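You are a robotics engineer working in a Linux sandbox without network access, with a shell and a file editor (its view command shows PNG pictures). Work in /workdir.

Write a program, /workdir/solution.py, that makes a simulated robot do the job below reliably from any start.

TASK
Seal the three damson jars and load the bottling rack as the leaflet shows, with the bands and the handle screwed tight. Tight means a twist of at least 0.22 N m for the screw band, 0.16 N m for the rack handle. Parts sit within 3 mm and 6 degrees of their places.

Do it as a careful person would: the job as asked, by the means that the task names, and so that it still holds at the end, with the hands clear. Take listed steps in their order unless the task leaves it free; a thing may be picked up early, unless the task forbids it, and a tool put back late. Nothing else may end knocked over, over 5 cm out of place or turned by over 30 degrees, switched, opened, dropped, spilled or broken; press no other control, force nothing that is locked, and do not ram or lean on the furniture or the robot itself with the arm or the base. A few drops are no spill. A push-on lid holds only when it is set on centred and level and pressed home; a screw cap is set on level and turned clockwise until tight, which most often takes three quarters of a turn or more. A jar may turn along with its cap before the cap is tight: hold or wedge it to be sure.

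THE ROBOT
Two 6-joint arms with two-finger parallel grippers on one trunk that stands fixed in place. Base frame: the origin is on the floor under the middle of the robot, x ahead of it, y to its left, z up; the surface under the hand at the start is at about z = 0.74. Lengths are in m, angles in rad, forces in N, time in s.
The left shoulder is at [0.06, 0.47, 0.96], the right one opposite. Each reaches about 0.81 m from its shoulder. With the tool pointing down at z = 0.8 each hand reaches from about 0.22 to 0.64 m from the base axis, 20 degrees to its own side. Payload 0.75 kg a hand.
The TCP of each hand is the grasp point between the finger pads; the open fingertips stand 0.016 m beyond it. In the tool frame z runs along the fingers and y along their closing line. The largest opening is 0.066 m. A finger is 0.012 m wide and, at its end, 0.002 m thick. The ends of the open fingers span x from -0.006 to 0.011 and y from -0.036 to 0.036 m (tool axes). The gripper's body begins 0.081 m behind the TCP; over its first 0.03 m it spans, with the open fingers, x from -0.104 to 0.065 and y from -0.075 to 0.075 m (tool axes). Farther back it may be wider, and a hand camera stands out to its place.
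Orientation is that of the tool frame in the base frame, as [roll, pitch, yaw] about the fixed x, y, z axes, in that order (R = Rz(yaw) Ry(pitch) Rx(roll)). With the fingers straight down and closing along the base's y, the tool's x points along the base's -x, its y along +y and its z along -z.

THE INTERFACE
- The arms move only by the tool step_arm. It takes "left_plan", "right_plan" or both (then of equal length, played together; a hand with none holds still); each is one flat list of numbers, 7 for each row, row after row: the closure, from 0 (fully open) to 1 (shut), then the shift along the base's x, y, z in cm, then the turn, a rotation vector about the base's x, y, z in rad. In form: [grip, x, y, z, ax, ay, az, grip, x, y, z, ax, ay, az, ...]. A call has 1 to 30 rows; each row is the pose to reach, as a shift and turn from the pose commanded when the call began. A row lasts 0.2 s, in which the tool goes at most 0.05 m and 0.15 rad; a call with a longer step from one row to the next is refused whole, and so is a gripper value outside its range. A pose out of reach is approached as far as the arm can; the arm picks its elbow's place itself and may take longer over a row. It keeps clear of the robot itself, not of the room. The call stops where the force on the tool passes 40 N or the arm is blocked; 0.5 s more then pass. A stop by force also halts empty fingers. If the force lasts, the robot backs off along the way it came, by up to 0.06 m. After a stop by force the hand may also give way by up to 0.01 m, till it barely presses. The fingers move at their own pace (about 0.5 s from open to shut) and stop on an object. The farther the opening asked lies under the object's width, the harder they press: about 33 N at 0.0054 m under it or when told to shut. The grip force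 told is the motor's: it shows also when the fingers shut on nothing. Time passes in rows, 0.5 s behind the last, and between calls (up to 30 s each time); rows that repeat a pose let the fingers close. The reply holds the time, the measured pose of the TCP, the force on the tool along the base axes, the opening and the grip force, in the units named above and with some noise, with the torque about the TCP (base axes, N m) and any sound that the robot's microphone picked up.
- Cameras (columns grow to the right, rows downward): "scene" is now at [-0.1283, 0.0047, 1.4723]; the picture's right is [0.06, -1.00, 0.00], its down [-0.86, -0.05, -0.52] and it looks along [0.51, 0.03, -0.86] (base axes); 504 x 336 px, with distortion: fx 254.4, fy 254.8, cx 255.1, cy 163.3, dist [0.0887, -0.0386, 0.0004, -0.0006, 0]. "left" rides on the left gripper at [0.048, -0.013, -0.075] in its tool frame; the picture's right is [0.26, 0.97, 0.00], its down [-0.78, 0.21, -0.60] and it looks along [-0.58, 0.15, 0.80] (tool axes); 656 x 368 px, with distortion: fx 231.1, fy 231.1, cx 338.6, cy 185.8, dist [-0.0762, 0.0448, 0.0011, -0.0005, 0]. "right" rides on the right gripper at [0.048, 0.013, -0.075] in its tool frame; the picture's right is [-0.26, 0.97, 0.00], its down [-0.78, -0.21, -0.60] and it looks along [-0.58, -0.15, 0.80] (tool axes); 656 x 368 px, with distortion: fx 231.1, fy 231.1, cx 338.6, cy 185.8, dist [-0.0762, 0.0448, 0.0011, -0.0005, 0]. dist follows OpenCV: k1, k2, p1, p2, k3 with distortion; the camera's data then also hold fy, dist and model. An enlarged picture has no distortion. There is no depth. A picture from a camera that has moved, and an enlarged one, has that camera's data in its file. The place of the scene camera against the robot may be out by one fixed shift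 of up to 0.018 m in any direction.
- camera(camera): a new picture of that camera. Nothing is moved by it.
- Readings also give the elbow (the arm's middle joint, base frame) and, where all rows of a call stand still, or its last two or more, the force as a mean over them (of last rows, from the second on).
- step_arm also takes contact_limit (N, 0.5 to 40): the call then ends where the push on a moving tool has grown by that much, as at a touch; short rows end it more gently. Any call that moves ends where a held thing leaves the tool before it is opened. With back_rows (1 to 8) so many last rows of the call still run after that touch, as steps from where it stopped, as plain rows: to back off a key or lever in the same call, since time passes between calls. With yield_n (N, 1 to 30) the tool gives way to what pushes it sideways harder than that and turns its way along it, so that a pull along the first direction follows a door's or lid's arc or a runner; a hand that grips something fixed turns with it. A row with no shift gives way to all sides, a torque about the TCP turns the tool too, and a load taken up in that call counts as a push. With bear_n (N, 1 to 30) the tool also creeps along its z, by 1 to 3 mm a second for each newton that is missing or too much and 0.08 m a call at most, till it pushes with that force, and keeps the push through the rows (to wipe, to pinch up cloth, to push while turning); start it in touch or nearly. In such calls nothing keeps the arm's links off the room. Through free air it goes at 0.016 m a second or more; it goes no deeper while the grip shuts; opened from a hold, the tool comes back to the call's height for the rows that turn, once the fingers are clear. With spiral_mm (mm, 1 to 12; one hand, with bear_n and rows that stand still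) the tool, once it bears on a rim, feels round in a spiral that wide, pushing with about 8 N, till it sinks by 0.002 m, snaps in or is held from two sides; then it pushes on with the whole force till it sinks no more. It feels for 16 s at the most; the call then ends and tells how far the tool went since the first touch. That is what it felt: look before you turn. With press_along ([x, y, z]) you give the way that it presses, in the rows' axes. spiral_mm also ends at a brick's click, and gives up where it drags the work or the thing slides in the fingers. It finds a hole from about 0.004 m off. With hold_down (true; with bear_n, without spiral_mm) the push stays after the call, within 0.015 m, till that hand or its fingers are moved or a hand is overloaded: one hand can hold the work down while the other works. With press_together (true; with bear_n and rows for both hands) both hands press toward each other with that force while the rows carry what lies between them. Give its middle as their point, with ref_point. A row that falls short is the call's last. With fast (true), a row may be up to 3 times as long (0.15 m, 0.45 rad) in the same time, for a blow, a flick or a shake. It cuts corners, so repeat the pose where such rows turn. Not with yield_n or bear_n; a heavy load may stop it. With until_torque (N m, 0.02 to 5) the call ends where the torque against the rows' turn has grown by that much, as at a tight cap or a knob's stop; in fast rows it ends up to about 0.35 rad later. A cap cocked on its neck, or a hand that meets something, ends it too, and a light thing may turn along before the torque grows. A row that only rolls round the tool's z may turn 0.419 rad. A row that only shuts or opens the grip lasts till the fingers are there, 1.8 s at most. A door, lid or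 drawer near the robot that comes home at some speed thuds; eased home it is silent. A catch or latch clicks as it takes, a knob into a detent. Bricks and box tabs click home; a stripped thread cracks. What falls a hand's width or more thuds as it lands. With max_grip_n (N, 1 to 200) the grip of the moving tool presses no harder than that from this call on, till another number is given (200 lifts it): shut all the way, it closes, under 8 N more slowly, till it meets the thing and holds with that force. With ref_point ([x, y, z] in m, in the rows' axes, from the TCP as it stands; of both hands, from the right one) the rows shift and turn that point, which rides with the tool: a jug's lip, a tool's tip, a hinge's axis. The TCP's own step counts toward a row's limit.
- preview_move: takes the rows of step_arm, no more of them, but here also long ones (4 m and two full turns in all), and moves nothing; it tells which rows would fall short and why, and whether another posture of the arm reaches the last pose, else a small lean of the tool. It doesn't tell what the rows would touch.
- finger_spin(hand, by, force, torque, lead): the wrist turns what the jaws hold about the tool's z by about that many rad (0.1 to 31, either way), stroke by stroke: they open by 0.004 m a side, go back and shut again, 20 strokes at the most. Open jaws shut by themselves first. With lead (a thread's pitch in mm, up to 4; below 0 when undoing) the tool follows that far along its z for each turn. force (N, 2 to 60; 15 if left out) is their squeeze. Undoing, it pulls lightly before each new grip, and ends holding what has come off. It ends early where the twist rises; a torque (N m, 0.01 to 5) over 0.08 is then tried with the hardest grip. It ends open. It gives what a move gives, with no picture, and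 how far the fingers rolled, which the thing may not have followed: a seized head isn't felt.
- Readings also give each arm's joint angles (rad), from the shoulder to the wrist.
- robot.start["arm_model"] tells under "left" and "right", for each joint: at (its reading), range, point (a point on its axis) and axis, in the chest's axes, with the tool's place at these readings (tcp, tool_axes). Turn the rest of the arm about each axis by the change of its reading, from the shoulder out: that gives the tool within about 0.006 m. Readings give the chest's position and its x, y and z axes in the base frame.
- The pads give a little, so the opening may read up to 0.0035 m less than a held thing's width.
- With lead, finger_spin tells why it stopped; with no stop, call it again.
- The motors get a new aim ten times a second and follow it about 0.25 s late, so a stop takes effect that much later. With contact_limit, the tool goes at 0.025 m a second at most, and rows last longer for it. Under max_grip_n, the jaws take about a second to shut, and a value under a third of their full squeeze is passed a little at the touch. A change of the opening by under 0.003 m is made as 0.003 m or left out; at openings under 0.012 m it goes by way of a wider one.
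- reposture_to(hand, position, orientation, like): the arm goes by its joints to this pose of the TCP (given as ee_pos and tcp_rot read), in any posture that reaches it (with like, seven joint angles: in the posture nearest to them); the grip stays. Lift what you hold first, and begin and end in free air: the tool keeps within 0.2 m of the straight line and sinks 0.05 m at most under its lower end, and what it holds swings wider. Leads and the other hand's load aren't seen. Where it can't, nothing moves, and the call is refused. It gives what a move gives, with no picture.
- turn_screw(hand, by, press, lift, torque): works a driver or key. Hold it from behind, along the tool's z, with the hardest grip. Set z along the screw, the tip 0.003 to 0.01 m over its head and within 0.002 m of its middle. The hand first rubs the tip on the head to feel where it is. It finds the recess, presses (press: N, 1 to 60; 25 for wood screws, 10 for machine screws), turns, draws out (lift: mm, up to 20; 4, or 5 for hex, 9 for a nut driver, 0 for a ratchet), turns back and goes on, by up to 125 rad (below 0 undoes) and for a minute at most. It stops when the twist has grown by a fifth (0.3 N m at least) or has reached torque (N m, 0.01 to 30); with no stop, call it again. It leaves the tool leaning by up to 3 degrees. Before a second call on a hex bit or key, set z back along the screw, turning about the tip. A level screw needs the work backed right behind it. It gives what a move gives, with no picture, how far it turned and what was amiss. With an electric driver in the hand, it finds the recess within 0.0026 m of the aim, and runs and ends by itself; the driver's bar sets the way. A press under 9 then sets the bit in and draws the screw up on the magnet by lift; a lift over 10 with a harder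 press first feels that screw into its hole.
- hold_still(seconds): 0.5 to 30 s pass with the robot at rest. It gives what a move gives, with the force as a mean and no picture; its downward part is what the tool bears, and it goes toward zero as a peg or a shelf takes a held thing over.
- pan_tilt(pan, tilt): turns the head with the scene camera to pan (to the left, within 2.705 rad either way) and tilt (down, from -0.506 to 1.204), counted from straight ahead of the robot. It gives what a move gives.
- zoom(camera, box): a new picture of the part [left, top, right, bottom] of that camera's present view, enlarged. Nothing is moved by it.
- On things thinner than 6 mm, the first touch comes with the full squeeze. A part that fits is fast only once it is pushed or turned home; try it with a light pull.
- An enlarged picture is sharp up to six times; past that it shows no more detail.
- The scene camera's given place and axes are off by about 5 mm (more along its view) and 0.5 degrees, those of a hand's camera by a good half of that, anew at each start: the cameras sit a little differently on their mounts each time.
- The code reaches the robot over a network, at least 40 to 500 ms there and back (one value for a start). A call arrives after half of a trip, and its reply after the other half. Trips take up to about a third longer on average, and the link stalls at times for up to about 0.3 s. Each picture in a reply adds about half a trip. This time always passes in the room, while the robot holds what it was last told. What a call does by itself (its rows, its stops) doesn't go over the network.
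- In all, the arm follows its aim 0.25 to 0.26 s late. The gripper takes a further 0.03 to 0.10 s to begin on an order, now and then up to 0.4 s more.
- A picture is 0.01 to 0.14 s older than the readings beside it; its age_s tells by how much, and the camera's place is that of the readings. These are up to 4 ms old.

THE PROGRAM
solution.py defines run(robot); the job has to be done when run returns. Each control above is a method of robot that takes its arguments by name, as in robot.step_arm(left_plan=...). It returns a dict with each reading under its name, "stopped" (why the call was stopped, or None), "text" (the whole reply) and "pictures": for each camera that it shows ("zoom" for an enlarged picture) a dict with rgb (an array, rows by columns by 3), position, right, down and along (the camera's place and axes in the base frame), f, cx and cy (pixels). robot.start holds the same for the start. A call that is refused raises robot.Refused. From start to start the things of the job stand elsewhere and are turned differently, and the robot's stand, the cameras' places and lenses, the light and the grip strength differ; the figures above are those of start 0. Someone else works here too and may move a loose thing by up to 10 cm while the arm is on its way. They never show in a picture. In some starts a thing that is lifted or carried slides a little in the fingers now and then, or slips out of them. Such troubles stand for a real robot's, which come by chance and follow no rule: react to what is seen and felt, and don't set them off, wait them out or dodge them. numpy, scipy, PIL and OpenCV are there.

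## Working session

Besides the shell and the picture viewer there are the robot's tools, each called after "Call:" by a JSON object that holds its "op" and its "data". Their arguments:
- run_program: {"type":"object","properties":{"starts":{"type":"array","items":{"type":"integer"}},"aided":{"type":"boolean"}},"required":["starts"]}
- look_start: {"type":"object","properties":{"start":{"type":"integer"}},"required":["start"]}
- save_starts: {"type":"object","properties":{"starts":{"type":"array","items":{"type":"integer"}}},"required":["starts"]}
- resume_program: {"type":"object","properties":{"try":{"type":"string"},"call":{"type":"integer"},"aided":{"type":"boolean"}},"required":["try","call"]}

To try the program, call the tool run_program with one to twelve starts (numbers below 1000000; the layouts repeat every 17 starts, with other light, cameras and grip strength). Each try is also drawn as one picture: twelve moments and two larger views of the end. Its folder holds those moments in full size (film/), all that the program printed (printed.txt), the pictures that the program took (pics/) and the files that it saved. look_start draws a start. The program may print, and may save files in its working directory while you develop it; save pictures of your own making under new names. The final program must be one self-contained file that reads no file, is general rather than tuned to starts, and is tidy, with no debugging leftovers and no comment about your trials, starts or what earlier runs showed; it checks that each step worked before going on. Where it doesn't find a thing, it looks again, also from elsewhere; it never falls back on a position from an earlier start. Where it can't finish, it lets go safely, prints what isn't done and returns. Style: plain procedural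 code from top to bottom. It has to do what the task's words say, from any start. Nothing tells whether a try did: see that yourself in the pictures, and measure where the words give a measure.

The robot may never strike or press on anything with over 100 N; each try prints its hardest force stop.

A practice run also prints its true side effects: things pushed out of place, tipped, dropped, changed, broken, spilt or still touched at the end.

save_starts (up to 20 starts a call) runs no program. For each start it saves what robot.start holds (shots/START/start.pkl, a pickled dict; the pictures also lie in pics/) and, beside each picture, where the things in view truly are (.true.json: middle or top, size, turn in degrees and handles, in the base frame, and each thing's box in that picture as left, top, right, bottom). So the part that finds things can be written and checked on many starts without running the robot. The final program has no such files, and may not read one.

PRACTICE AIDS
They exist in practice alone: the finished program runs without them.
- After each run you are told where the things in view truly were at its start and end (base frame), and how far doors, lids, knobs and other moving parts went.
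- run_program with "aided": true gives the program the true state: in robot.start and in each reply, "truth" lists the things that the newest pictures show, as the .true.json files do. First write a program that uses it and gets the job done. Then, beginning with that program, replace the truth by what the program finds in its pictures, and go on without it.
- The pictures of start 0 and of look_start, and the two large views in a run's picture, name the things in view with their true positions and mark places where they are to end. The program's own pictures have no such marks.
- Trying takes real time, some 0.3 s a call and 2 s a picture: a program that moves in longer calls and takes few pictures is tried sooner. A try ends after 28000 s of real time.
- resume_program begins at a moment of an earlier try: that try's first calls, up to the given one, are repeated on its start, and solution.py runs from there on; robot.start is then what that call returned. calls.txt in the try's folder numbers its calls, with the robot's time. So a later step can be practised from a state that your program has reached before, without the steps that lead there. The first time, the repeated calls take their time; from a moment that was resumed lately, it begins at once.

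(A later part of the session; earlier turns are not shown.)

View /workdir/tmp/a.png

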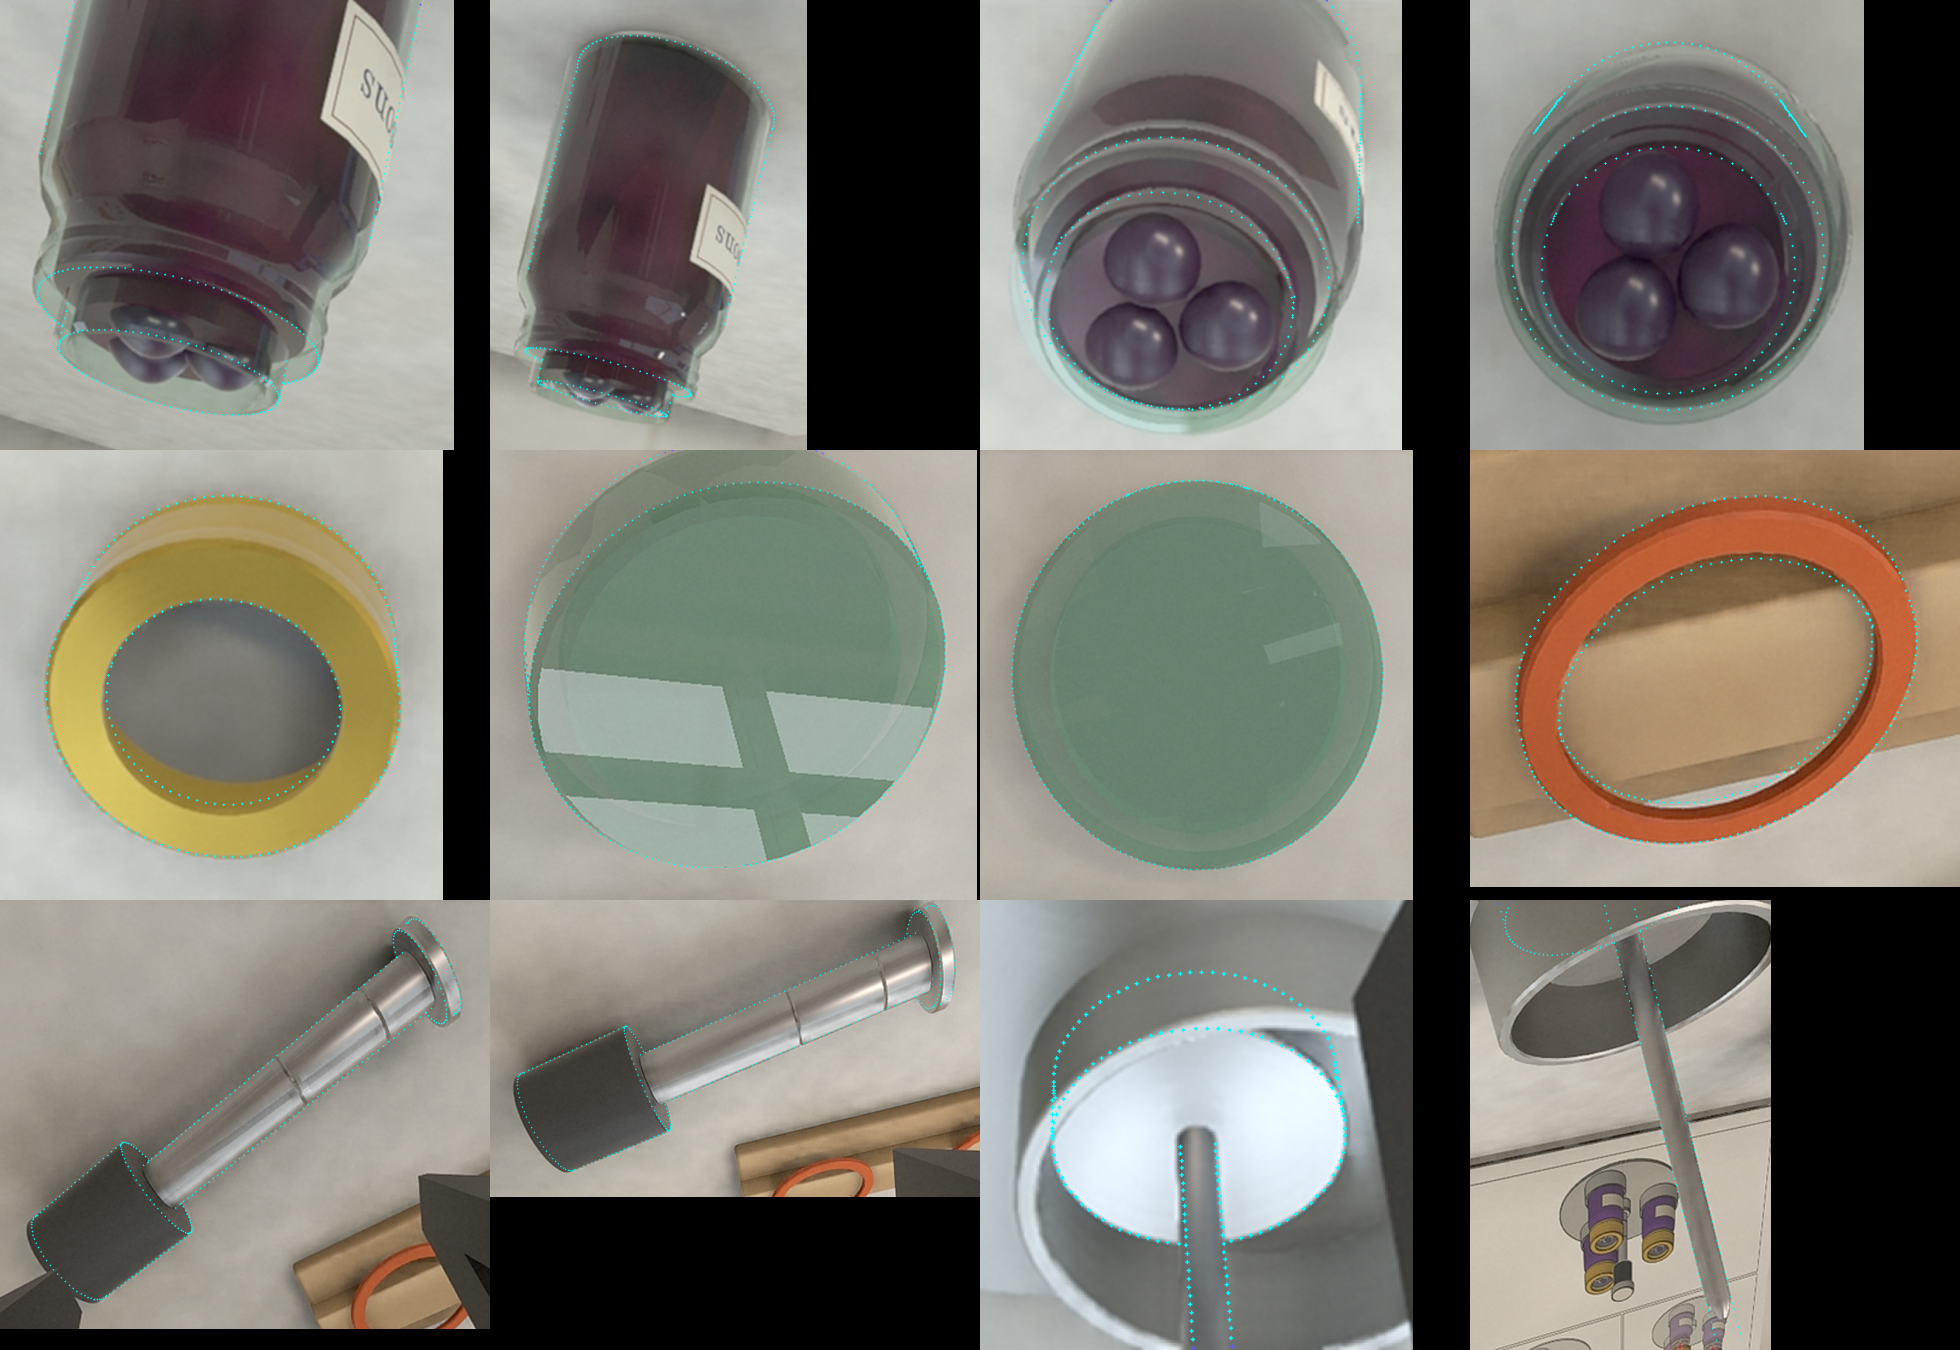

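```bash
cd /workdir; ls -la . src dev tmp runs | head -120
```

```text
.:
total 48
drwxr-xr-x  9 agent agent 4096 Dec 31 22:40 .
drwxr-xr-x 22 root  root  4096 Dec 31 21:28 ..
drwxr-xr-x  2 agent agent 4096 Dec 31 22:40 dev
drwxr-xr-x  2 agent agent 4096 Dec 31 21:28 pics
drwxr-xr-x 17 agent agent 4096 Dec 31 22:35 runs
drwxr-xr-x 39 agent agent 4096 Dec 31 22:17 shots
-rw-r--r--  1 agent agent 6680 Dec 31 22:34 solution.py
drwxr-xr-x  2 agent agent 4096 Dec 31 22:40 src
drwxr-xr-x  3 agent agent 4096 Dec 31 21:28 start0
drwxr-xr-x  2 agent agent 4096 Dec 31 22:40 tmp

dev:
total 40
drwxr-xr-x 2 agent agent 4096 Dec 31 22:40 .
drwxr-xr-x 9 agent agent 4096 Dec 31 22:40 ..
-rw-r--r-- 1 agent agent  864 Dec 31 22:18 e0.py
-rw-r--r-- 1 agent agent 2489 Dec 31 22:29 fit0.py
-rw-r--r-- 1 agent agent 2650 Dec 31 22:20 kin.py
-rw-r--r-- 1 agent agent 1711 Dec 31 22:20 t1.py
-rw-r--r-- 1 agent agent 1664 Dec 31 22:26 t2.py
-rw-r--r-- 1 agent agent 1946 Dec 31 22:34 t3.py
-rw-r--r-- 1 agent agent 1621 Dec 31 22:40 vis.py
-rw-r--r-- 1 agent agent 2084 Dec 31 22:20 x.py

runs:
total 68
drwxr-xr-x 17 agent agent 4096 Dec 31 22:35 .
drwxr-xr-x  9 agent agent 4096 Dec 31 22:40 ..
drwxr-xr-x  3 agent agent 4096 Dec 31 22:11 002_start3
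drwxr-xr-x  4 agent agent 4096 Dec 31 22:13 003_start3
drwxr-xr-x  4 agent agent 4096 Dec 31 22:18 005_start0
drwxr-xr-x  4 agent agent 4096 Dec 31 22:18 005_start1
drwxr-xr-x  4 agent agent 4096 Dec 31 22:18 005_start2
drwxr-xr-x  4 agent agent 4096 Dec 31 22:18 005_start3
drwxr-xr-x  4 agent agent 4096 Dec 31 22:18 005_start4
drwxr-xr-x  4 agent agent 4096 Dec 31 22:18 005_start5
drwxr-xr-x  4 agent agent 4096 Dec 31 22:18 005_start6
drwxr-xr-x  4 agent agent 4096 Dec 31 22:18 005_start7
drwxr-xr-x  4 agent agent 4096 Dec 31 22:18 005_start8
drwxr-xr-x  4 agent agent 4096 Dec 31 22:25 006_start0
drwxr-xr-x  4 agent agent 4096 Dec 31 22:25 006_start25
drwxr-xr-x  4 agent agent 4096 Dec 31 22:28 007_start20
drwxr-xr-x  4 agent agent 4096 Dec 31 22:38 008_start42

src:
total 32
drwxr-xr-x 2 agent agent  4096 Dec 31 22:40 .
drwxr-xr-x 9 agent agent  4096 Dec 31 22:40 ..
-rw-r--r-- 1 agent agent  6220 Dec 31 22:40 a_core.py
-rw-r--r-- 1 agent agent 13272 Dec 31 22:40 c_vision.py

tmp:
total 11608
drwxr-xr-x 2 agent agent    4096 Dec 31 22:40 .
drwxr-xr-x 9 agent agent    4096 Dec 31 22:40 ..
-rw-r--r-- 1 agent agent 2462488 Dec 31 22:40 a.png
-rw-r--r-- 1 agent agent     618 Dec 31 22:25 an1.py
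-rw-r--r-- 1 agent agent     497 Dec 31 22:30 an2.py
-rw-r--r-- 1 agent agent     593 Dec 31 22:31 an3.py
-rw-r--r-- 1 agent agent    1792 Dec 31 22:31 an4.py
-rw-r--r-- 1 agent agent     572 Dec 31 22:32 an5.py
-rw-r--r-- 1 agent agent    1434 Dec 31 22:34 an6.py
-rw-r--r-- 1 agent agent    1049 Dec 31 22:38 an7.py
-rw-r--r-- 1 agent agent    1945 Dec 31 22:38 an8.py
-rw-r--r-- 1 agent agent 1409487 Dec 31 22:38 b.png
-rw-r--r-- 1 agent agent  178183 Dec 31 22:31 cal.pkl
-rw-r--r-- 1 agent agent     946 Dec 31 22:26 dump.py
-rw-r--r-- 1 agent agent    2151 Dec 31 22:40 g1.pkl
-rw-r--r-- 1 agent agent    1078 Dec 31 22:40 g1.py
-rw-r--r-- 1 agent agent     500 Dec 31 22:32 jar.py
-rw-r--r-- 1 agent agent 2770448 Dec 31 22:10 m0.png
-rw-r--r-- 1 agent agent 2708007 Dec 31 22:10 m1.png
-rw-r--r-- 1 agent agent 2265541 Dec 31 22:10 m2.png
-rw-r--r-- 1 agent agent     544 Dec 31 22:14 mont.py
-rw-r--r-- 1 agent agent    4335 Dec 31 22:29 rackfit.py
-rw-r--r-- 1 agent agent     575 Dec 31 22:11 tr.py
```

```bash
cd /workdir; cat src/a_core.py; cat src/c_vision.py
```

```text
"""Seal three damson jars and load the bottling rack as the leaflet shows."""
import cv2
import numpy as np
from scipy.optimize import least_squares
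from scipy.spatial.transform import Rotation

# ---------------------------------------------------------------- geometry

TABLE = 0.74
UP = np.array([0.0, 0.0, 1.0])
EYE = np.eye(3)
DOWN = np.diag([-1.0, 1.0, -1.0])


def norm(v):
    return float(np.linalg.norm(v))


def unit(v):
    return np.asarray(v, float) / max(norm(v), 1e-12)


def cross(a, b):
    return np.array([a[1] * b[2] - a[2] * b[1], a[2] * b[0] - a[0] * b[2], a[0] * b[1] - a[1] * b[0]])


def rx(a):
    c, s = np.cos(a), np.sin(a)
    return np.array([[1, 0, 0], [0, c, -s], [0, s, c]])


def ry(a):
    c, s = np.cos(a), np.sin(a)
    return np.array([[c, 0, s], [0, 1, 0], [-s, 0, c]])


def rz(a):
    c, s = np.cos(a), np.sin(a)
    return np.array([[c, -s, 0], [s, c, 0], [0, 0, 1]])


def turn(v):
    """The rotation matrix of a rotation vector."""
    return cv2.Rodrigues(np.asarray(v, float))[0]


def turn_of(R):
    """The rotation vector of a rotation matrix."""
    return Rotation.from_matrix(R).as_rotvec()


def angle(a, b):
    return float(np.arctan2(norm(cross(a, b)), np.dot(a, b)))


def swing(a, b):
    """The smallest rotation that takes direction a to direction b."""
    axis = cross(a, b)
    if norm(axis) < 1e-9:
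        axis = cross(a, [0.6, 0.7, 0.3])
    return turn(unit(axis) * angle(a, b))


def heading(a):
    return np.array([np.cos(a), np.sin(a), 0.0])


def compose(a, b):
    """Poses are (position, rotation) pairs; this is pose b, given in frame a, in a's own frame of reference."""
    return a[0] + a[1] @ b[0], a[1] @ b[1]


def invert(a):
    return -a[1].T @ a[0], a[1].T


def shifted(a, d):
    return a[0] + d, a[1]


# ---------------------------------------------------------------- the arms' kinematics

SIDE = {"left": -1, "right": 1}
OTHER = {"left": "right", "right": "left"}
SHOULDER = {hand: np.array([0.06, -0.47 * s, 0.96]) for hand, s in SIDE.items()}
UPPER_ARM = np.array([0.05955, 0.0, 0.3])
FOREARM = 0.3
WRIST_TO_TCP = 0.1997
LINK_TO_TOOL = np.array([[0, 0, 1.0], [0, 1, 0], [-1, 0, 0]])
# Joint ranges that are used: the elbow stays bent and the wrist stays away from its straight, singular posture.
JOINT_MIN = np.array([-1.2, -1.1, 0.42, -2.9, 0.28, -2.97])
JOINT_MAX = np.array([1.7, 1.17, 2.9, 2.9, 2.12, 2.97])
MAX_OPENING = 0.066

ARM = {}


def chain(hand, q):
    """The nominal tool pose at joint angles q, with the joints' axes and a point on each."""
    s, base = SIDE[hand], SHOULDER[hand]
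    waist = rz(s * q[0])
    upper = waist @ ry(q[1])
    fore = upper @ ry(q[2] - np.pi / 2)
    rolled = fore @ rx(s * q[3])
    palm = rolled @ ry(q[4]) @ rx(s * q[5])
    elbow = base + upper @ UPPER_ARM
    wrist = elbow + FOREARM * fore[:, 0]
    axes = np.array([s * UP, waist[:, 1], waist[:, 1], s * fore[:, 0], rolled[:, 1], s * palm[:, 0]])
    points = np.array([base, base, elbow, wrist, wrist, wrist])
    return wrist + WRIST_TO_TCP * palm[:, 0], palm @ LINK_TO_TOOL, axes, points


def forward(hand, q):
    return chain(hand, q)[:2]


def inverse(hand, pose):
    """Joint angles for a nominal tool pose, or None where it is out of reach."""
    s, palm = SIDE[hand], pose[1] @ LINK_TO_TOOL.T
    w = pose[0] - WRIST_TO_TCP * palm[:, 0] - SHOULDER[hand]
    out, a, d = np.hypot(w[0], w[1]), norm(UPPER_ARM), norm(w)
    if not 0.05 < d < a + FOREARM - 1e-4:
        return None
    kink = np.arctan2(UPPER_ARM[0], UPPER_ARM[2])
    waist = np.arctan2(w[1], w[0])
    lift = np.arctan2(out, w[2]) - np.arccos((a * a + d * d - FOREARM ** 2) / (2 * a * d)) - kink
    bend = np.pi - np.arccos((a * a + FOREARM ** 2 - d * d) / (2 * a * FOREARM)) + kink
    M = (rz(waist) @ ry(lift + bend - np.pi / 2)).T @ palm
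    return np.array([s * waist, lift, bend, s * np.arctan2(M[1, 0], -M[2, 0]),
                     np.arccos(np.clip(M[0, 0], -1, 1)), s * np.arctan2(M[0, 1], M[0, 2])])


def gravity_levers(q):
    """How hard the arm's weight pulls on each joint, as a lever arm in m."""
    pitch = q[1] + q[2] - np.pi / 2
    upper = UPPER_ARM[0] * np.cos(q[1]) + UPPER_ARM[2] * np.sin(q[1])
    palm = 0.03 * (np.cos(pitch) * np.cos(q[4]) - np.sin(pitch) * np.cos(q[3]) * np.sin(q[4]))
    fore = 0.52 * FOREARM * np.cos(pitch) + palm
    twist = -0.03 * np.cos(pitch) * np.sin(q[3]) * np.sin(q[4])
    nod = 0.03 * (np.cos(pitch) * np.cos(q[3]) * np.cos(q[4]) - np.sin(pitch) * np.sin(q[4]))
    return np.array([0.0, 0.83 * upper + fore, fore, twist, nod, 0.0])


# An arm's errors: joint zeros (6), bending under its weight (6), base shift and turn (6), camera shift and turn (6).
ERROR_SPREAD = np.array([0.02, 0.02, 0.02, 0.03, 0.03, 0.04, 1e-6, 0.03, 0.06, 0.1, 0.1, 1e-6,
                         0.008, 0.008, 0.008, 0.01, 0.01, 0.01, 0.004, 0.004, 0.004, 0.008, 0.008, 0.008])


def camera_pose(hand, q, errors=None):
    """Where a hand's camera truly is when its arm reads q."""
    e = ARM[hand]["errors"] if errors is None else errors
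    p, R = forward(hand, q + e[:6] + e[6:12] * gravity_levers(q))
    B = turn(e[15:18])
    flange = SHOULDER[hand] + e[12:15] + B @ (p - SHOULDER[hand]), B @ R
    mount = ARM[hand]["mount"]
    return compose(flange, (mount[0] + e[18:21], turn(e[21:24]) @ mount[1]))


def tool_pose(hand, q=None):
    """Where the fingers truly are when the arm reads q (by default: now)."""
    return compose(camera_pose(hand, ARM[hand]["q"] if q is None else q), ARM[hand]["fingers"])


def joints_for(hand, pose, margin=0.0):
    """The readings at which the fingers truly have this pose, or None where the arm cannot take it."""
    e, mount = ARM[hand]["errors"], ARM[hand]["mount"]
    camera = compose(pose, invert(ARM[hand]["fingers"]))
    p, R = compose(camera, invert((mount[0] + e[18:21], turn(e[21:24]) @ mount[1])))
    B = turn(-e[15:18])
    q = inverse(hand, (SHOULDER[hand] + B @ (p - SHOULDER[hand] - e[12:15]), B @ R))
    if q is None:
        return None
    q = q - e[:6]
    q = q - e[6:12] * gravity_levers(q)
    q[5] = (q[5] + np.pi) % (2 * np.pi) - np.pi
    return q if (q > JOINT_MIN + margin).all() and (q < JOINT_MAX - margin).all() else None


# ---------------------------------------------------------------- the parts' shapes

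def tube(r_out, z0, z1, edges="tbw", r_in=0.0, x=0.0, y=0.0):
    """A tube or cylinder, sizes in mm. Edges that show: t(op) and b(ottom) rims, T and B inner rims, w(all)."""
    return (x / 1e3, y / 1e3, r_in / 1e3, r_out / 1e3, z0 / 1e3, z1 / 1e3, edges)


CUPS = [0.0662 * heading(np.pi / 2 + k * 2 * np.pi / 3) for k in range(3)]
SHAPE = {
    "rack": [tube(104.6, 0, 4, "t"), tube(13.8, 4, 20, "tw"), tube(3, 20, 34, "tw")]
    + [tube(34.4, 4, 26, "tTw", 31.3, 1e3 * c[0], 1e3 * c[1]) for c in CUPS],
    "jar": [tube(30, 0, 62, "bw"), tube(27.5, 2, 62, "w"), tube(25.5, 62, 84, "t"), tube(20, 84, 92, "tw")],
    "ring": [tube(26, 0, 3, "tbTBw", 21)],
    "lid": [tube(26, 0, 10)],
    "band": [tube(30, 0, 21, "bw", 27.5), tube(30, 21, 23, "tTB", 20)],
    "handle": [tube(13, 0, 4, "tbBw", 3.3), tube(8, 4, 97, "w"), tube(17, 97, 135, "tbTw", 3.5)],
    "thermometer": [tube(2.5, 0, 85, "w"), tube(21, 85, 98)],
}
# Parts that stand out by their colour are found by their outline in this mix of the log red, green and blue.
TINT = {"ring": np.array([1.0, -1.0, 0.0]), "band": np.array([0.4, 0.6, -1.0])}


def hidden(eye, points, tubes, slack=0.0003):
    """Which of the points lie behind one of the tubes, seen from eye (all in the tubes' frame)."""
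    ray, out = points - eye, np.zeros(len(points), bool)
    a = ray[:, 0] ** 2 + ray[:, 1] ** 2 + 1e-18
    dz = np.where(np.abs(ray[:, 2]) < 1e-9, 1e-9, ray[:, 2])
    for x, y, r_in, r_out, z0, z1, _ in tubes:
        ox, oy = eye[0] - x, eye[1] - y
        b, c = ray[:, 0] * ox + ray[:, 1] * oy, ox * ox + oy * oy
        t0, t1 = (z0 + slack - eye[2]) / dz, (z1 - slack - eye[2]) / dz
        square = b * b - a * (c - (r_out - slack) ** 2)
        root = np.sqrt(np.maximum(square, 0))
        enter = np.maximum(np.maximum(np.minimum(t0, t1), 0), (-b - root) / a)
        leave = np.minimum(np.minimum(np.maximum(t0, t1), 1), (-b + root) / a)
        hit = (square > 0) & (enter < leave)
        if r_in > 0:
            square = b * b - a * (c - (r_in + slack) ** 2)
            root = np.sqrt(np.maximum(square, 0))
            hit &= ~((square > 0) & ((-b - root) / a <= enter) & ((-b + root) / a >= leave))
        out |= hit
    return out


def outline(kind, pose, eye, step):
    """Points on the part's visible edges, a step apart, with their tangents and outward directions."""
    eye, found = pose[1].T @ (eye - pose[0]), []
    for x, y, r_in, r_out, z0, z1, edges in SHAPE[kind]:
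        for mark, r, z, cap, wall in (("t", r_out, z1, 1, 1), ("b", r_out, z0, -1, 1),
                                      ("T", r_in, z1, 1, -1), ("B", r_in, z0, -1, -1)):
            if mark in edges:
                a = np.linspace(0, 2 * np.pi, max(8, int(2 * np.pi * r / step)), endpoint=False)
                radial = np.stack([np.cos(a), np.sin(a), 0 * a], 1)
                P = [x, y, z] + r * radial
                rim = np.hstack([P, radial[:, [1, 0, 2]] * [-1, 1, 0], wall * radial + cap * UP])
                if kind in TINT:
                    rim = rim[cap * (eye[2] - z) * wall * ((eye - P) * radial).sum(1) < 0]
                found.append(rim)
        off = np.hypot(eye[0] - x, eye[1] - y)
        if "w" in edges and off > r_out:
            n = max(1, int((z1 - z0) / step))
            heights = np.outer(z0 + (z1 - z0) * (np.arange(n) + 0.5) / n, UP)
            for sign in (-1, 1):
                radial = heading(np.arctan2(eye[1] - y, eye[0] - x) + sign * np.arccos(r_out / off))
                found.append(np.hstack([[x, y, 0] + r_out * radial + heights, np.tile(np.r_[UP, radial], (n, 1))]))
    found = np.vstack(found)
    found = found[~hidden(eye, found[:, :3], SHAPE[kind])]
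    return pose[0] + found[:, :3] @ pose[1].T, found[:, 3:6] @ pose[1].T, found[:, 6:] @ pose[1].T


# ---------------------------------------------------------------- pictures

def project(view, points):
    X = (np.asarray(points) - view["pose"][0]) @ view["pose"][1]
    depth = np.maximum(X[..., 2], 1e-3)
    x, y = X[..., 0] / depth, X[..., 1] / depth
    if view["dist"] is not None:
        k1, k2, p1, p2, k3 = view["dist"]
        r2 = np.minimum(x * x + y * y, 4.0)
        k = 1 + r2 * (k1 + r2 * (k2 + r2 * k3))
        x, y = x * k + 2 * p1 * x * y + p2 * (r2 + 2 * x * x), y * k + p1 * (r2 + 2 * y * y) + 2 * p2 * x * y
    return np.stack([view["cx"] + view["fx"] * x, view["cy"] + view["fy"] * y], -1)


def read_view(picture):
    """A picture with its camera's data as read; "log" is its smoothed logarithm, "mask" what is not to be used."""
    u, _, vt = np.linalg.svd(np.stack([picture["right"], picture["down"], picture["along"]], 1))
    rgb = np.asarray(picture["rgb"])
    return {"rgb": rgb, "log": cv2.GaussianBlur(np.log(rgb.astype(np.float32) + 20), (0, 0), 0.8),
            "pose": (np.array(picture["position"], float), u @ vt), "mask": np.zeros(rgb.shape[:2], bool),
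            "fx": picture["f"], "fy": picture.get("fy", picture["f"]), "cx": picture["cx"], "cy": picture["cy"],
            "dist": picture.get("dist")}


def in_view(view, pixels, border=3):
    rows, cols = view["mask"].shape
    u, v = pixels[..., 0], pixels[..., 1]
    inside = (u > border) & (u < cols - 1 - border) & (v > border) & (v < rows - 1 - border)
    inside[inside] = ~view["mask"][v[inside].astype(int), u[inside].astype(int)]
    return inside


def pixel_size(view, point):
    """The length in m that one pixel covers at a point."""
    return max(0.03, (point - view["pose"][0]) @ view["pose"][1][:, 2]) / view["fx"]


def sample(image, pixels):
    pixels = pixels.astype(np.float32)
    return cv2.remap(image, pixels[..., 0], pixels[..., 1], cv2.INTER_LINEAR, borderMode=cv2.BORDER_REPLICATE)


def image_edges(view, P, tangent, outward):
    """Pixels of edge points, and the edges' outward normals in the picture."""
    p = project(view, P)
    along = project(view, P + 1e-4 * tangent) - p
    n = along[:, ::-1] * [1, -1] / (np.linalg.norm(along, axis=1)[:, None] + 1e-12)
    n *= np.where(((project(view, P + 1e-4 * outward) - p) * n).sum(1) < 0, -1, 1)[:, None]
    return p, n


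def seen_edges(view, kind, pose, covers=(), spacing=5.0):
    """A part's edge points that no other part (covers: kind and pose) hides, with their pixels and normals."""
    eye = view["pose"][0]
    P, tangent, outward = outline(kind, pose, eye, max(spacing * pixel_size(view, pose[0]), 0.0008))
    keep = (P - eye) @ view["pose"][1][:, 2] > 0.02
    for other, (p, R) in covers:
        keep &= ~hidden(R.T @ (eye - p), (P - p) @ R, SHAPE[other], -0.0003)
    return (P[keep],) + image_edges(view, P[keep], tangent[keep], outward[keep])


def nearest_edges(view, tint, p, n, reach):
    """For each pixel, the offset along its normal to the best edge within about reach pixels, and that edge's weight."""
    step = max(0.5, reach / 6)
    s = np.arange(-np.ceil(2 * reach / step) - 2, np.ceil(2 * reach / step) + 2.5) * step
    line = p[:, None] + s[:, None] * n[:, None]
    side = (n[:, ::-1] * [1, -1])[:, None]
    profile = sum(sample(view["log"], line + k * side) for k in (-1.2, 0, 1.2)) / 3
    rise = (profile[:, 2:] - profile[:, :-2]) / min(2 * step, 2.5)
    g = np.linalg.norm(rise, axis=2) if tint is None else np.maximum(-rise @ tint, 0) * 1.5
    peaks = (g[:, 1:-1] > g[:, :-2]) & (g[:, 1:-1] >= g[:, 2:])
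    score = np.sqrt(np.minimum(g[:, 1:-1], 0.3)) * peaks * np.exp(-0.5 * (s[2:-2] / reach) ** 2)
    i, rows = score.argmax(1) + 1, np.arange(len(g))
    a, b, c = g[rows, i - 1], g[rows, i], g[rows, i + 1]
    real = score.max(1) > 0
    offset = s[i + 1] + step * 0.5 * (a - c) / np.minimum(a - 2 * b + c, -1e-9) * real
    return offset, np.clip((b - 0.012) / 0.05, 0, 1) * real


def edge_field(view, tint, blur):
    """Two images that tell each pixel's edge direction, weighted by how distinct the edge is."""
    key = (None if tint is None else tuple(tint), round(blur, 1))
    if key not in view:
        image = view["log"] if tint is None else (view["log"] @ tint.astype(np.float32))[..., None]
        gy, gx = np.gradient(image, axis=(0, 1))
        xx, yy, xy = (gx * gx).sum(2), (gy * gy).sum(2), (gx * gy).sum(2)
        if tint is None:
            field = np.dstack([xx - yy, 2 * xy]) / (xx + yy + 0.045 ** 2)[..., None]
        else:
            field = -np.dstack([gx, gy]) / np.sqrt(xx + yy + 0.08 ** 2)[..., None]
        field[view["mask"]] = 0
        field[[0, -1]] = field[:, [0, -1]] = 0
        view[key] = cv2.GaussianBlur(field.astype(np.float32), (0, 0), blur)
    return view[key]


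def edge_match(view, tint, p, n, shifts, blur):
    """How well edge pixels p with normals n lie on the picture's edges, summed, for each of the shifts."""
    if tint is None:
        n = np.stack([n[:, 0] ** 2 - n[:, 1] ** 2, 2 * n[:, 0] * n[:, 1]], 1)
    return np.einsum("spk,pk->s", sample(edge_field(view, tint, blur), shifts[:, None] + p), n)


def moved(pose, centre, motion):
    """The pose after a motion: a shift and a rotation vector about centre."""
    R = turn(motion[3:])
    return centre + motion[:3] + R @ (pose[0] - centre), R @ pose[1]


def slide(view, parts, centre, reach, covers=(), depths=(0.0,), rolls=(0.0,)):
    """The motion across the line of sight, up to reach, that lays the parts' edges best on the picture's."""
    size, (eye, axes) = pixel_size(view, centre), view["pose"]
    stride = max(1.0, reach / size / 16)
    grid = np.arange(-np.ceil(reach / size / stride), np.ceil(reach / size / stride) + 1) * stride
    shifts = np.stack(np.meshgrid(grid, grid), -1).reshape(-1, 2)
    ray, best = unit(centre - eye), (-np.inf, np.zeros(6))
    across = np.stack([unit(cross(axes[:, 1], ray)), unit(cross(ray, cross(axes[:, 1], ray)))], 1)
    to_pixels = (project(view, centre + 1e-3 * across.T) - project(view, centre)).T / 1e-3
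    for depth in depths:
        for roll in rolls:
            motion, score, count = np.r_[depth * ray, roll * ray], np.zeros(len(shifts)), 1
            for kind, pose in parts:
                _, p, n = seen_edges(view, kind, moved(pose, centre, motion), covers, 7.0)
                if len(p):
                    score, count = score + edge_match(view, TINT.get(kind), p, n, shifts, 0.7 * stride), count + len(p)
            if score.max() / count > best[0]:
                motion[:3] += across @ np.linalg.solve(to_pixels, shifts[score.argmax()])
                best = score.max() / count, motion
    return best[1]


def refine(edges_at, centre, spread, motion, reach):
    """Least squares for the motion that lays edges on the pictures'.

    edges_at(motion) lists (view, tint, points, pixels, normals); spread is the prior's (3 m, 3 rad); reach is in m.
    """
    prior, motion = np.diag(1 / np.square(spread)), np.array(motion, float)
    fit = {"motion": motion, "good": 0.0, "count": 0, "info": 0 * prior}
    for share in (1, 0.8, 0.6, 0.45, 0.33, 0.25, 0.18, 0.12, 0.08, 0.05, 0):
        rows = []
        for view, tint, P, p, n in edges_at(motion):
            keep = in_view(view, p)
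            if keep.any():
                P, p, n, size = P[keep], p[keep], n[keep], pixel_size(view, centre)
                floor = max(1.0, 0.0003 / size)
                width = max(floor, share * reach / size)
                offset, weight = nearest_edges(view, tint, p, n, width)
                J = np.stack([((project(view, P + 1e-4 * d) - p) * n).sum(1) for d in EYE], 1) / 1e-4
                J = np.hstack([J, np.cross(P - centre - motion[:3], J)])
                rows.append(np.column_stack([J / width, offset / width, weight, np.full(len(P), width / floor)]))
        if not rows:
            return fit
        rows = np.vstack(rows)
        J, offset, weight, step = rows[:, :6], rows[:, 6], rows[:, 7], np.zeros(6)
        trust = min(1.0, 60 / len(rows)) / 0.4 ** 2
        for _ in range(4):
            w = trust * weight / (1 + ((offset - J @ step) / 0.5) ** 2)
            info = (J * w[:, None]).T @ J
            step = np.linalg.solve(info + prior, J.T @ (w * offset) - prior @ motion)
        motion = np.r_[motion[:3] + step[:3], turn_of(turn(step[3:]) @ turn(motion[3:]))]
        good = float(np.mean((np.abs(offset - J @ step) * rows[:, 8] < 0.9) * np.minimum(1, 2 * weight)))
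        fit = {"motion": motion, "good": good, "count": len(rows), "info": info}
    return fit


def align(views, parts, spread, search=0.0, covers=(), reach=0.002, **options):
    """Fit parts (kind and pose), moving as one body, to the views; fit["pose"] is that of the first part."""
    kind, (p, R) = parts[0]
    centre = p + R[:, 2] * (SHAPE[kind][0][4] + max(t[5] for t in SHAPE[kind])) / 2

    def edges_at(motion):
        now = [(k, moved(pose, centre, motion)) for k, pose in parts]
        return [(view, TINT.get(k)) + seen_edges(view, k, pose, list(covers) + now[:i] + now[i + 1:])
                for view in views for i, (k, pose) in enumerate(now)]

    start = slide(views[0], parts, centre, search, covers, **options) if search else np.zeros(6)
    fit = refine(edges_at, centre, spread, start, max(reach, search / 10))
    fit["pose"], fit["centre"] = moved(parts[0][1], centre, fit["motion"]), centre + fit["motion"][:3]
    return fit
```

```bash
cd /workdir; cat dev/vis.py; cat dev/x.py; cat tmp/g1.py
```

```text
import sys,pickle,glob,os
for f in sorted(glob.glob('/workdir/src/[a-y]_*.py')): exec(compile(open(f).read(),f,'exec'))
np.set_printoptions(precision=2,suppress=True,linewidth=200)
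def overlay(view,parts,k=2,crop=True,covers=(),gamma=1.0,pad=25):
    im=cv2.resize(view['rgb'],None,fx=k,fy=k,interpolation=cv2.INTER_CUBIC); A=[]
    if gamma!=1: im=((im/255.)**gamma*255).astype(np.uint8)
    for i,(kind,pose) in enumerate(parts):
        P,p,n=seen_edges(view,kind,pose,covers); ok=in_view(view,p); A+=list(p[ok])
        for q,o in zip(p,ok): cv2.circle(im,(int((q[0]+.5)*k),int((q[1]+.5)*k)),1,[(0,255,255),(255,255,0),(255,0,255),(0,255,0)][i%4] if o else (90,90,255),-1)
    if crop and A:
        A=np.array(A); a=np.maximum(0,(A.min(0)-pad)*k).astype(int); b=((A.max(0)+pad)*k).astype(int); im=im[a[1]:b[1],a[0]:b[0]]
    return im
def sheet(ims,out='/workdir/tmp/a.png',cols=3,size=None,labels=None):
    if size: ims=[cv2.resize(i,None,fx=min(size[0]/i.shape[1],size[1]/i.shape[0]),fy=min(size[0]/i.shape[1],size[1]/i.shape[0]),interpolation=cv2.INTER_AREA) for i in ims]
    w=max(i.shape[1] for i in ims);h=max(i.shape[0] for i in ims)
    W=np.zeros((h*((len(ims)+cols-1)//cols),w*cols,3),np.uint8)
    for j,im in enumerate(ims):
        W[(j//cols)*h:(j//cols)*h+im.shape[0],(j%cols)*w:(j%cols)*w+im.shape[1]]=im
        if labels: cv2.putText(W,str(labels[j]),((j%cols)*w+3,(j//cols)*h+14),0,0.5,(255,255,255),3); cv2.putText(W,str(labels[j]),((j%cols)*w+3,(j//cols)*h+14),0,0.5,(0,0,160),1)
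    cv2.imwrite(out,W[...,::-1])
def loadlog(run): return pickle.load(open(f'/workdir/runs/{run}/log.pkl','rb'))
LOG=[]; CMD={}; GRIP={'left':0.,'right':0.}; ST={}
def call(name,tag='',**k):
    r=getattr(ST['robot'],name)(**k)
    if 'left_ee_pos' in r: ST['r']=r
    LOG.append(dict(name=name,tag=tag,args=k,r={a:b for a,b in r.items() if a!='text' or name not in('camera','zoom')},state={a:b for a,b in ST['r'].items() if a not in('pictures','text','truth')},cmd={h:(c[0].copy(),c[1].copy()) for h,c in CMD.items()}))
    return r
def begin(robot):
    ST['robot']=robot; ST['r']=robot.start
    for h in SIDE: CMD[h]=pose(robot.start,h)
def end(): pickle.dump(LOG,open('log.pkl','wb'))
def repost(h,p,R,tag=''):
    CMD[h]=(np.array(p,float),R)
    q=ik(h,np.array(p,float),R)
    return call('reposture_to',tag,hand=h,position=[float(x) for x in p],orientation=[float(x) for x in Rot.from_matrix(R).as_euler('xyz')],like=[float(x) for x in np.insert(q,2,0)])
def path(h,poses,g=None,tag='',**k):
    p0,R0=CMD[h]
    if g is not None: GRIP[h]=g
    out=[]
    for p,R in poses: out+=[GRIP[h],*(100*(p-p0)),*logr(R@R0.T)]
    CMD[h]=(np.array(poses[-1][0],float),poses[-1][1])
    return call('step_arm',tag,**{h+'_plan':[float(x) for x in out]},**k)
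def line(p0,R0,p1,R1,v=0.035,w=0.12,n=1):
    p1=np.array(p1,float); d=p1-p0; rv=logr(R1@R0.T)
    n=int(max(n,np.ceil(np.linalg.norm(d)/v),np.ceil(np.linalg.norm(rv)/w)))
    return [(p0+d*i/n,rotv(rv*i/n)@R0) for i in range(1,n+1)]
def go(h,p,R=None,g=None,tag='',v=0.035,w=0.12,hold=0,n=1,**k):
    R=CMD[h][1] if R is None else R
    L=line(*CMD[h],p,R,v,w,n); L+=[L[-1]]*hold
    while L:
        r=path(h,L[:30],g,tag,**k); L=L[30:]
        if r['stopped']: print('STOP',tag,r['stopped']); break
    return r
def park(h): return go(h,[0.33,-0.52*SIDE[h],1.06],DOWN)
def truth(name,r=None): return [t for t in (r or ST['robot'].start)['truth'] if t['name']==name]
def zoom_at(cam,c,P,half,tag=''):
    u,v=proj(c,np.array(P,float)); H,W=c['rgb'].shape[:2]; hv=half*H/W
    u=np.clip(u,half,W-half); v=np.clip(v,hv,H-hv)
    return call('zoom',tag,camera=cam,box=[float(u-half),float(v-hv),float(u+half),float(v+hv)])['pictures']['zoom']
exec(open('/workdir/dev/vis.py').read())
L=loadlog('007_start20')
def V(i):
    v=read_view(L[i]['r']['pictures']['zoom']); return v
T=lambda x,y,z:(np.array([x,y,z]),EYE)
ax=unit([np.cos(np.radians(19-90)),np.sin(np.radians(19-90)),0.03]); Rh=swing(UP,ax)
J=[(8,'jar',T(.541,.559,.74)),(13,'jar',T(.541,.559,.74)),(18,'jar',T(.541,.559,.74)),(23,'jar',T(.541,.559,.74)),(28,'band',T(.394,.515,.74)),(49,'lid',T(.359,-.293,.74)),(54,'lid',T(.359,-.293,.74)),(69,'ring',T(.525,-.283,.758)),(59,'handle',(np.array([.438,-.334,.756])-ax*.0675,Rh)),(64,'handle',(np.array([.438,-.334,.756])-ax*.0675,Rh)),(38,'thermometer',(np.array([.556,.085,.842]),DOWN)),(84,'thermometer',(np.array([.556,.085,.842]),DOWN))]
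ims=[];S=[]
for i,k,pose in J:
    v=V(i); f=align([v],[(k,pose)],[.02]*3+[.06]*3,0.025,depths=(-.01,-.005,0,.005,.01),rolls=(-.07,-.035,0,.035,.07),reach=0.003); print(i,k,f['good'],f['count'],f['motion']*1000); ims.append(overlay(v,[(k,f['pose'])],gamma=0.7)); S.append((i,k,f['pose']))
pickle.dump(S,open('/workdir/tmp/g1.pkl','wb'))
sheet(ims,cols=4,size=(490,450))
```

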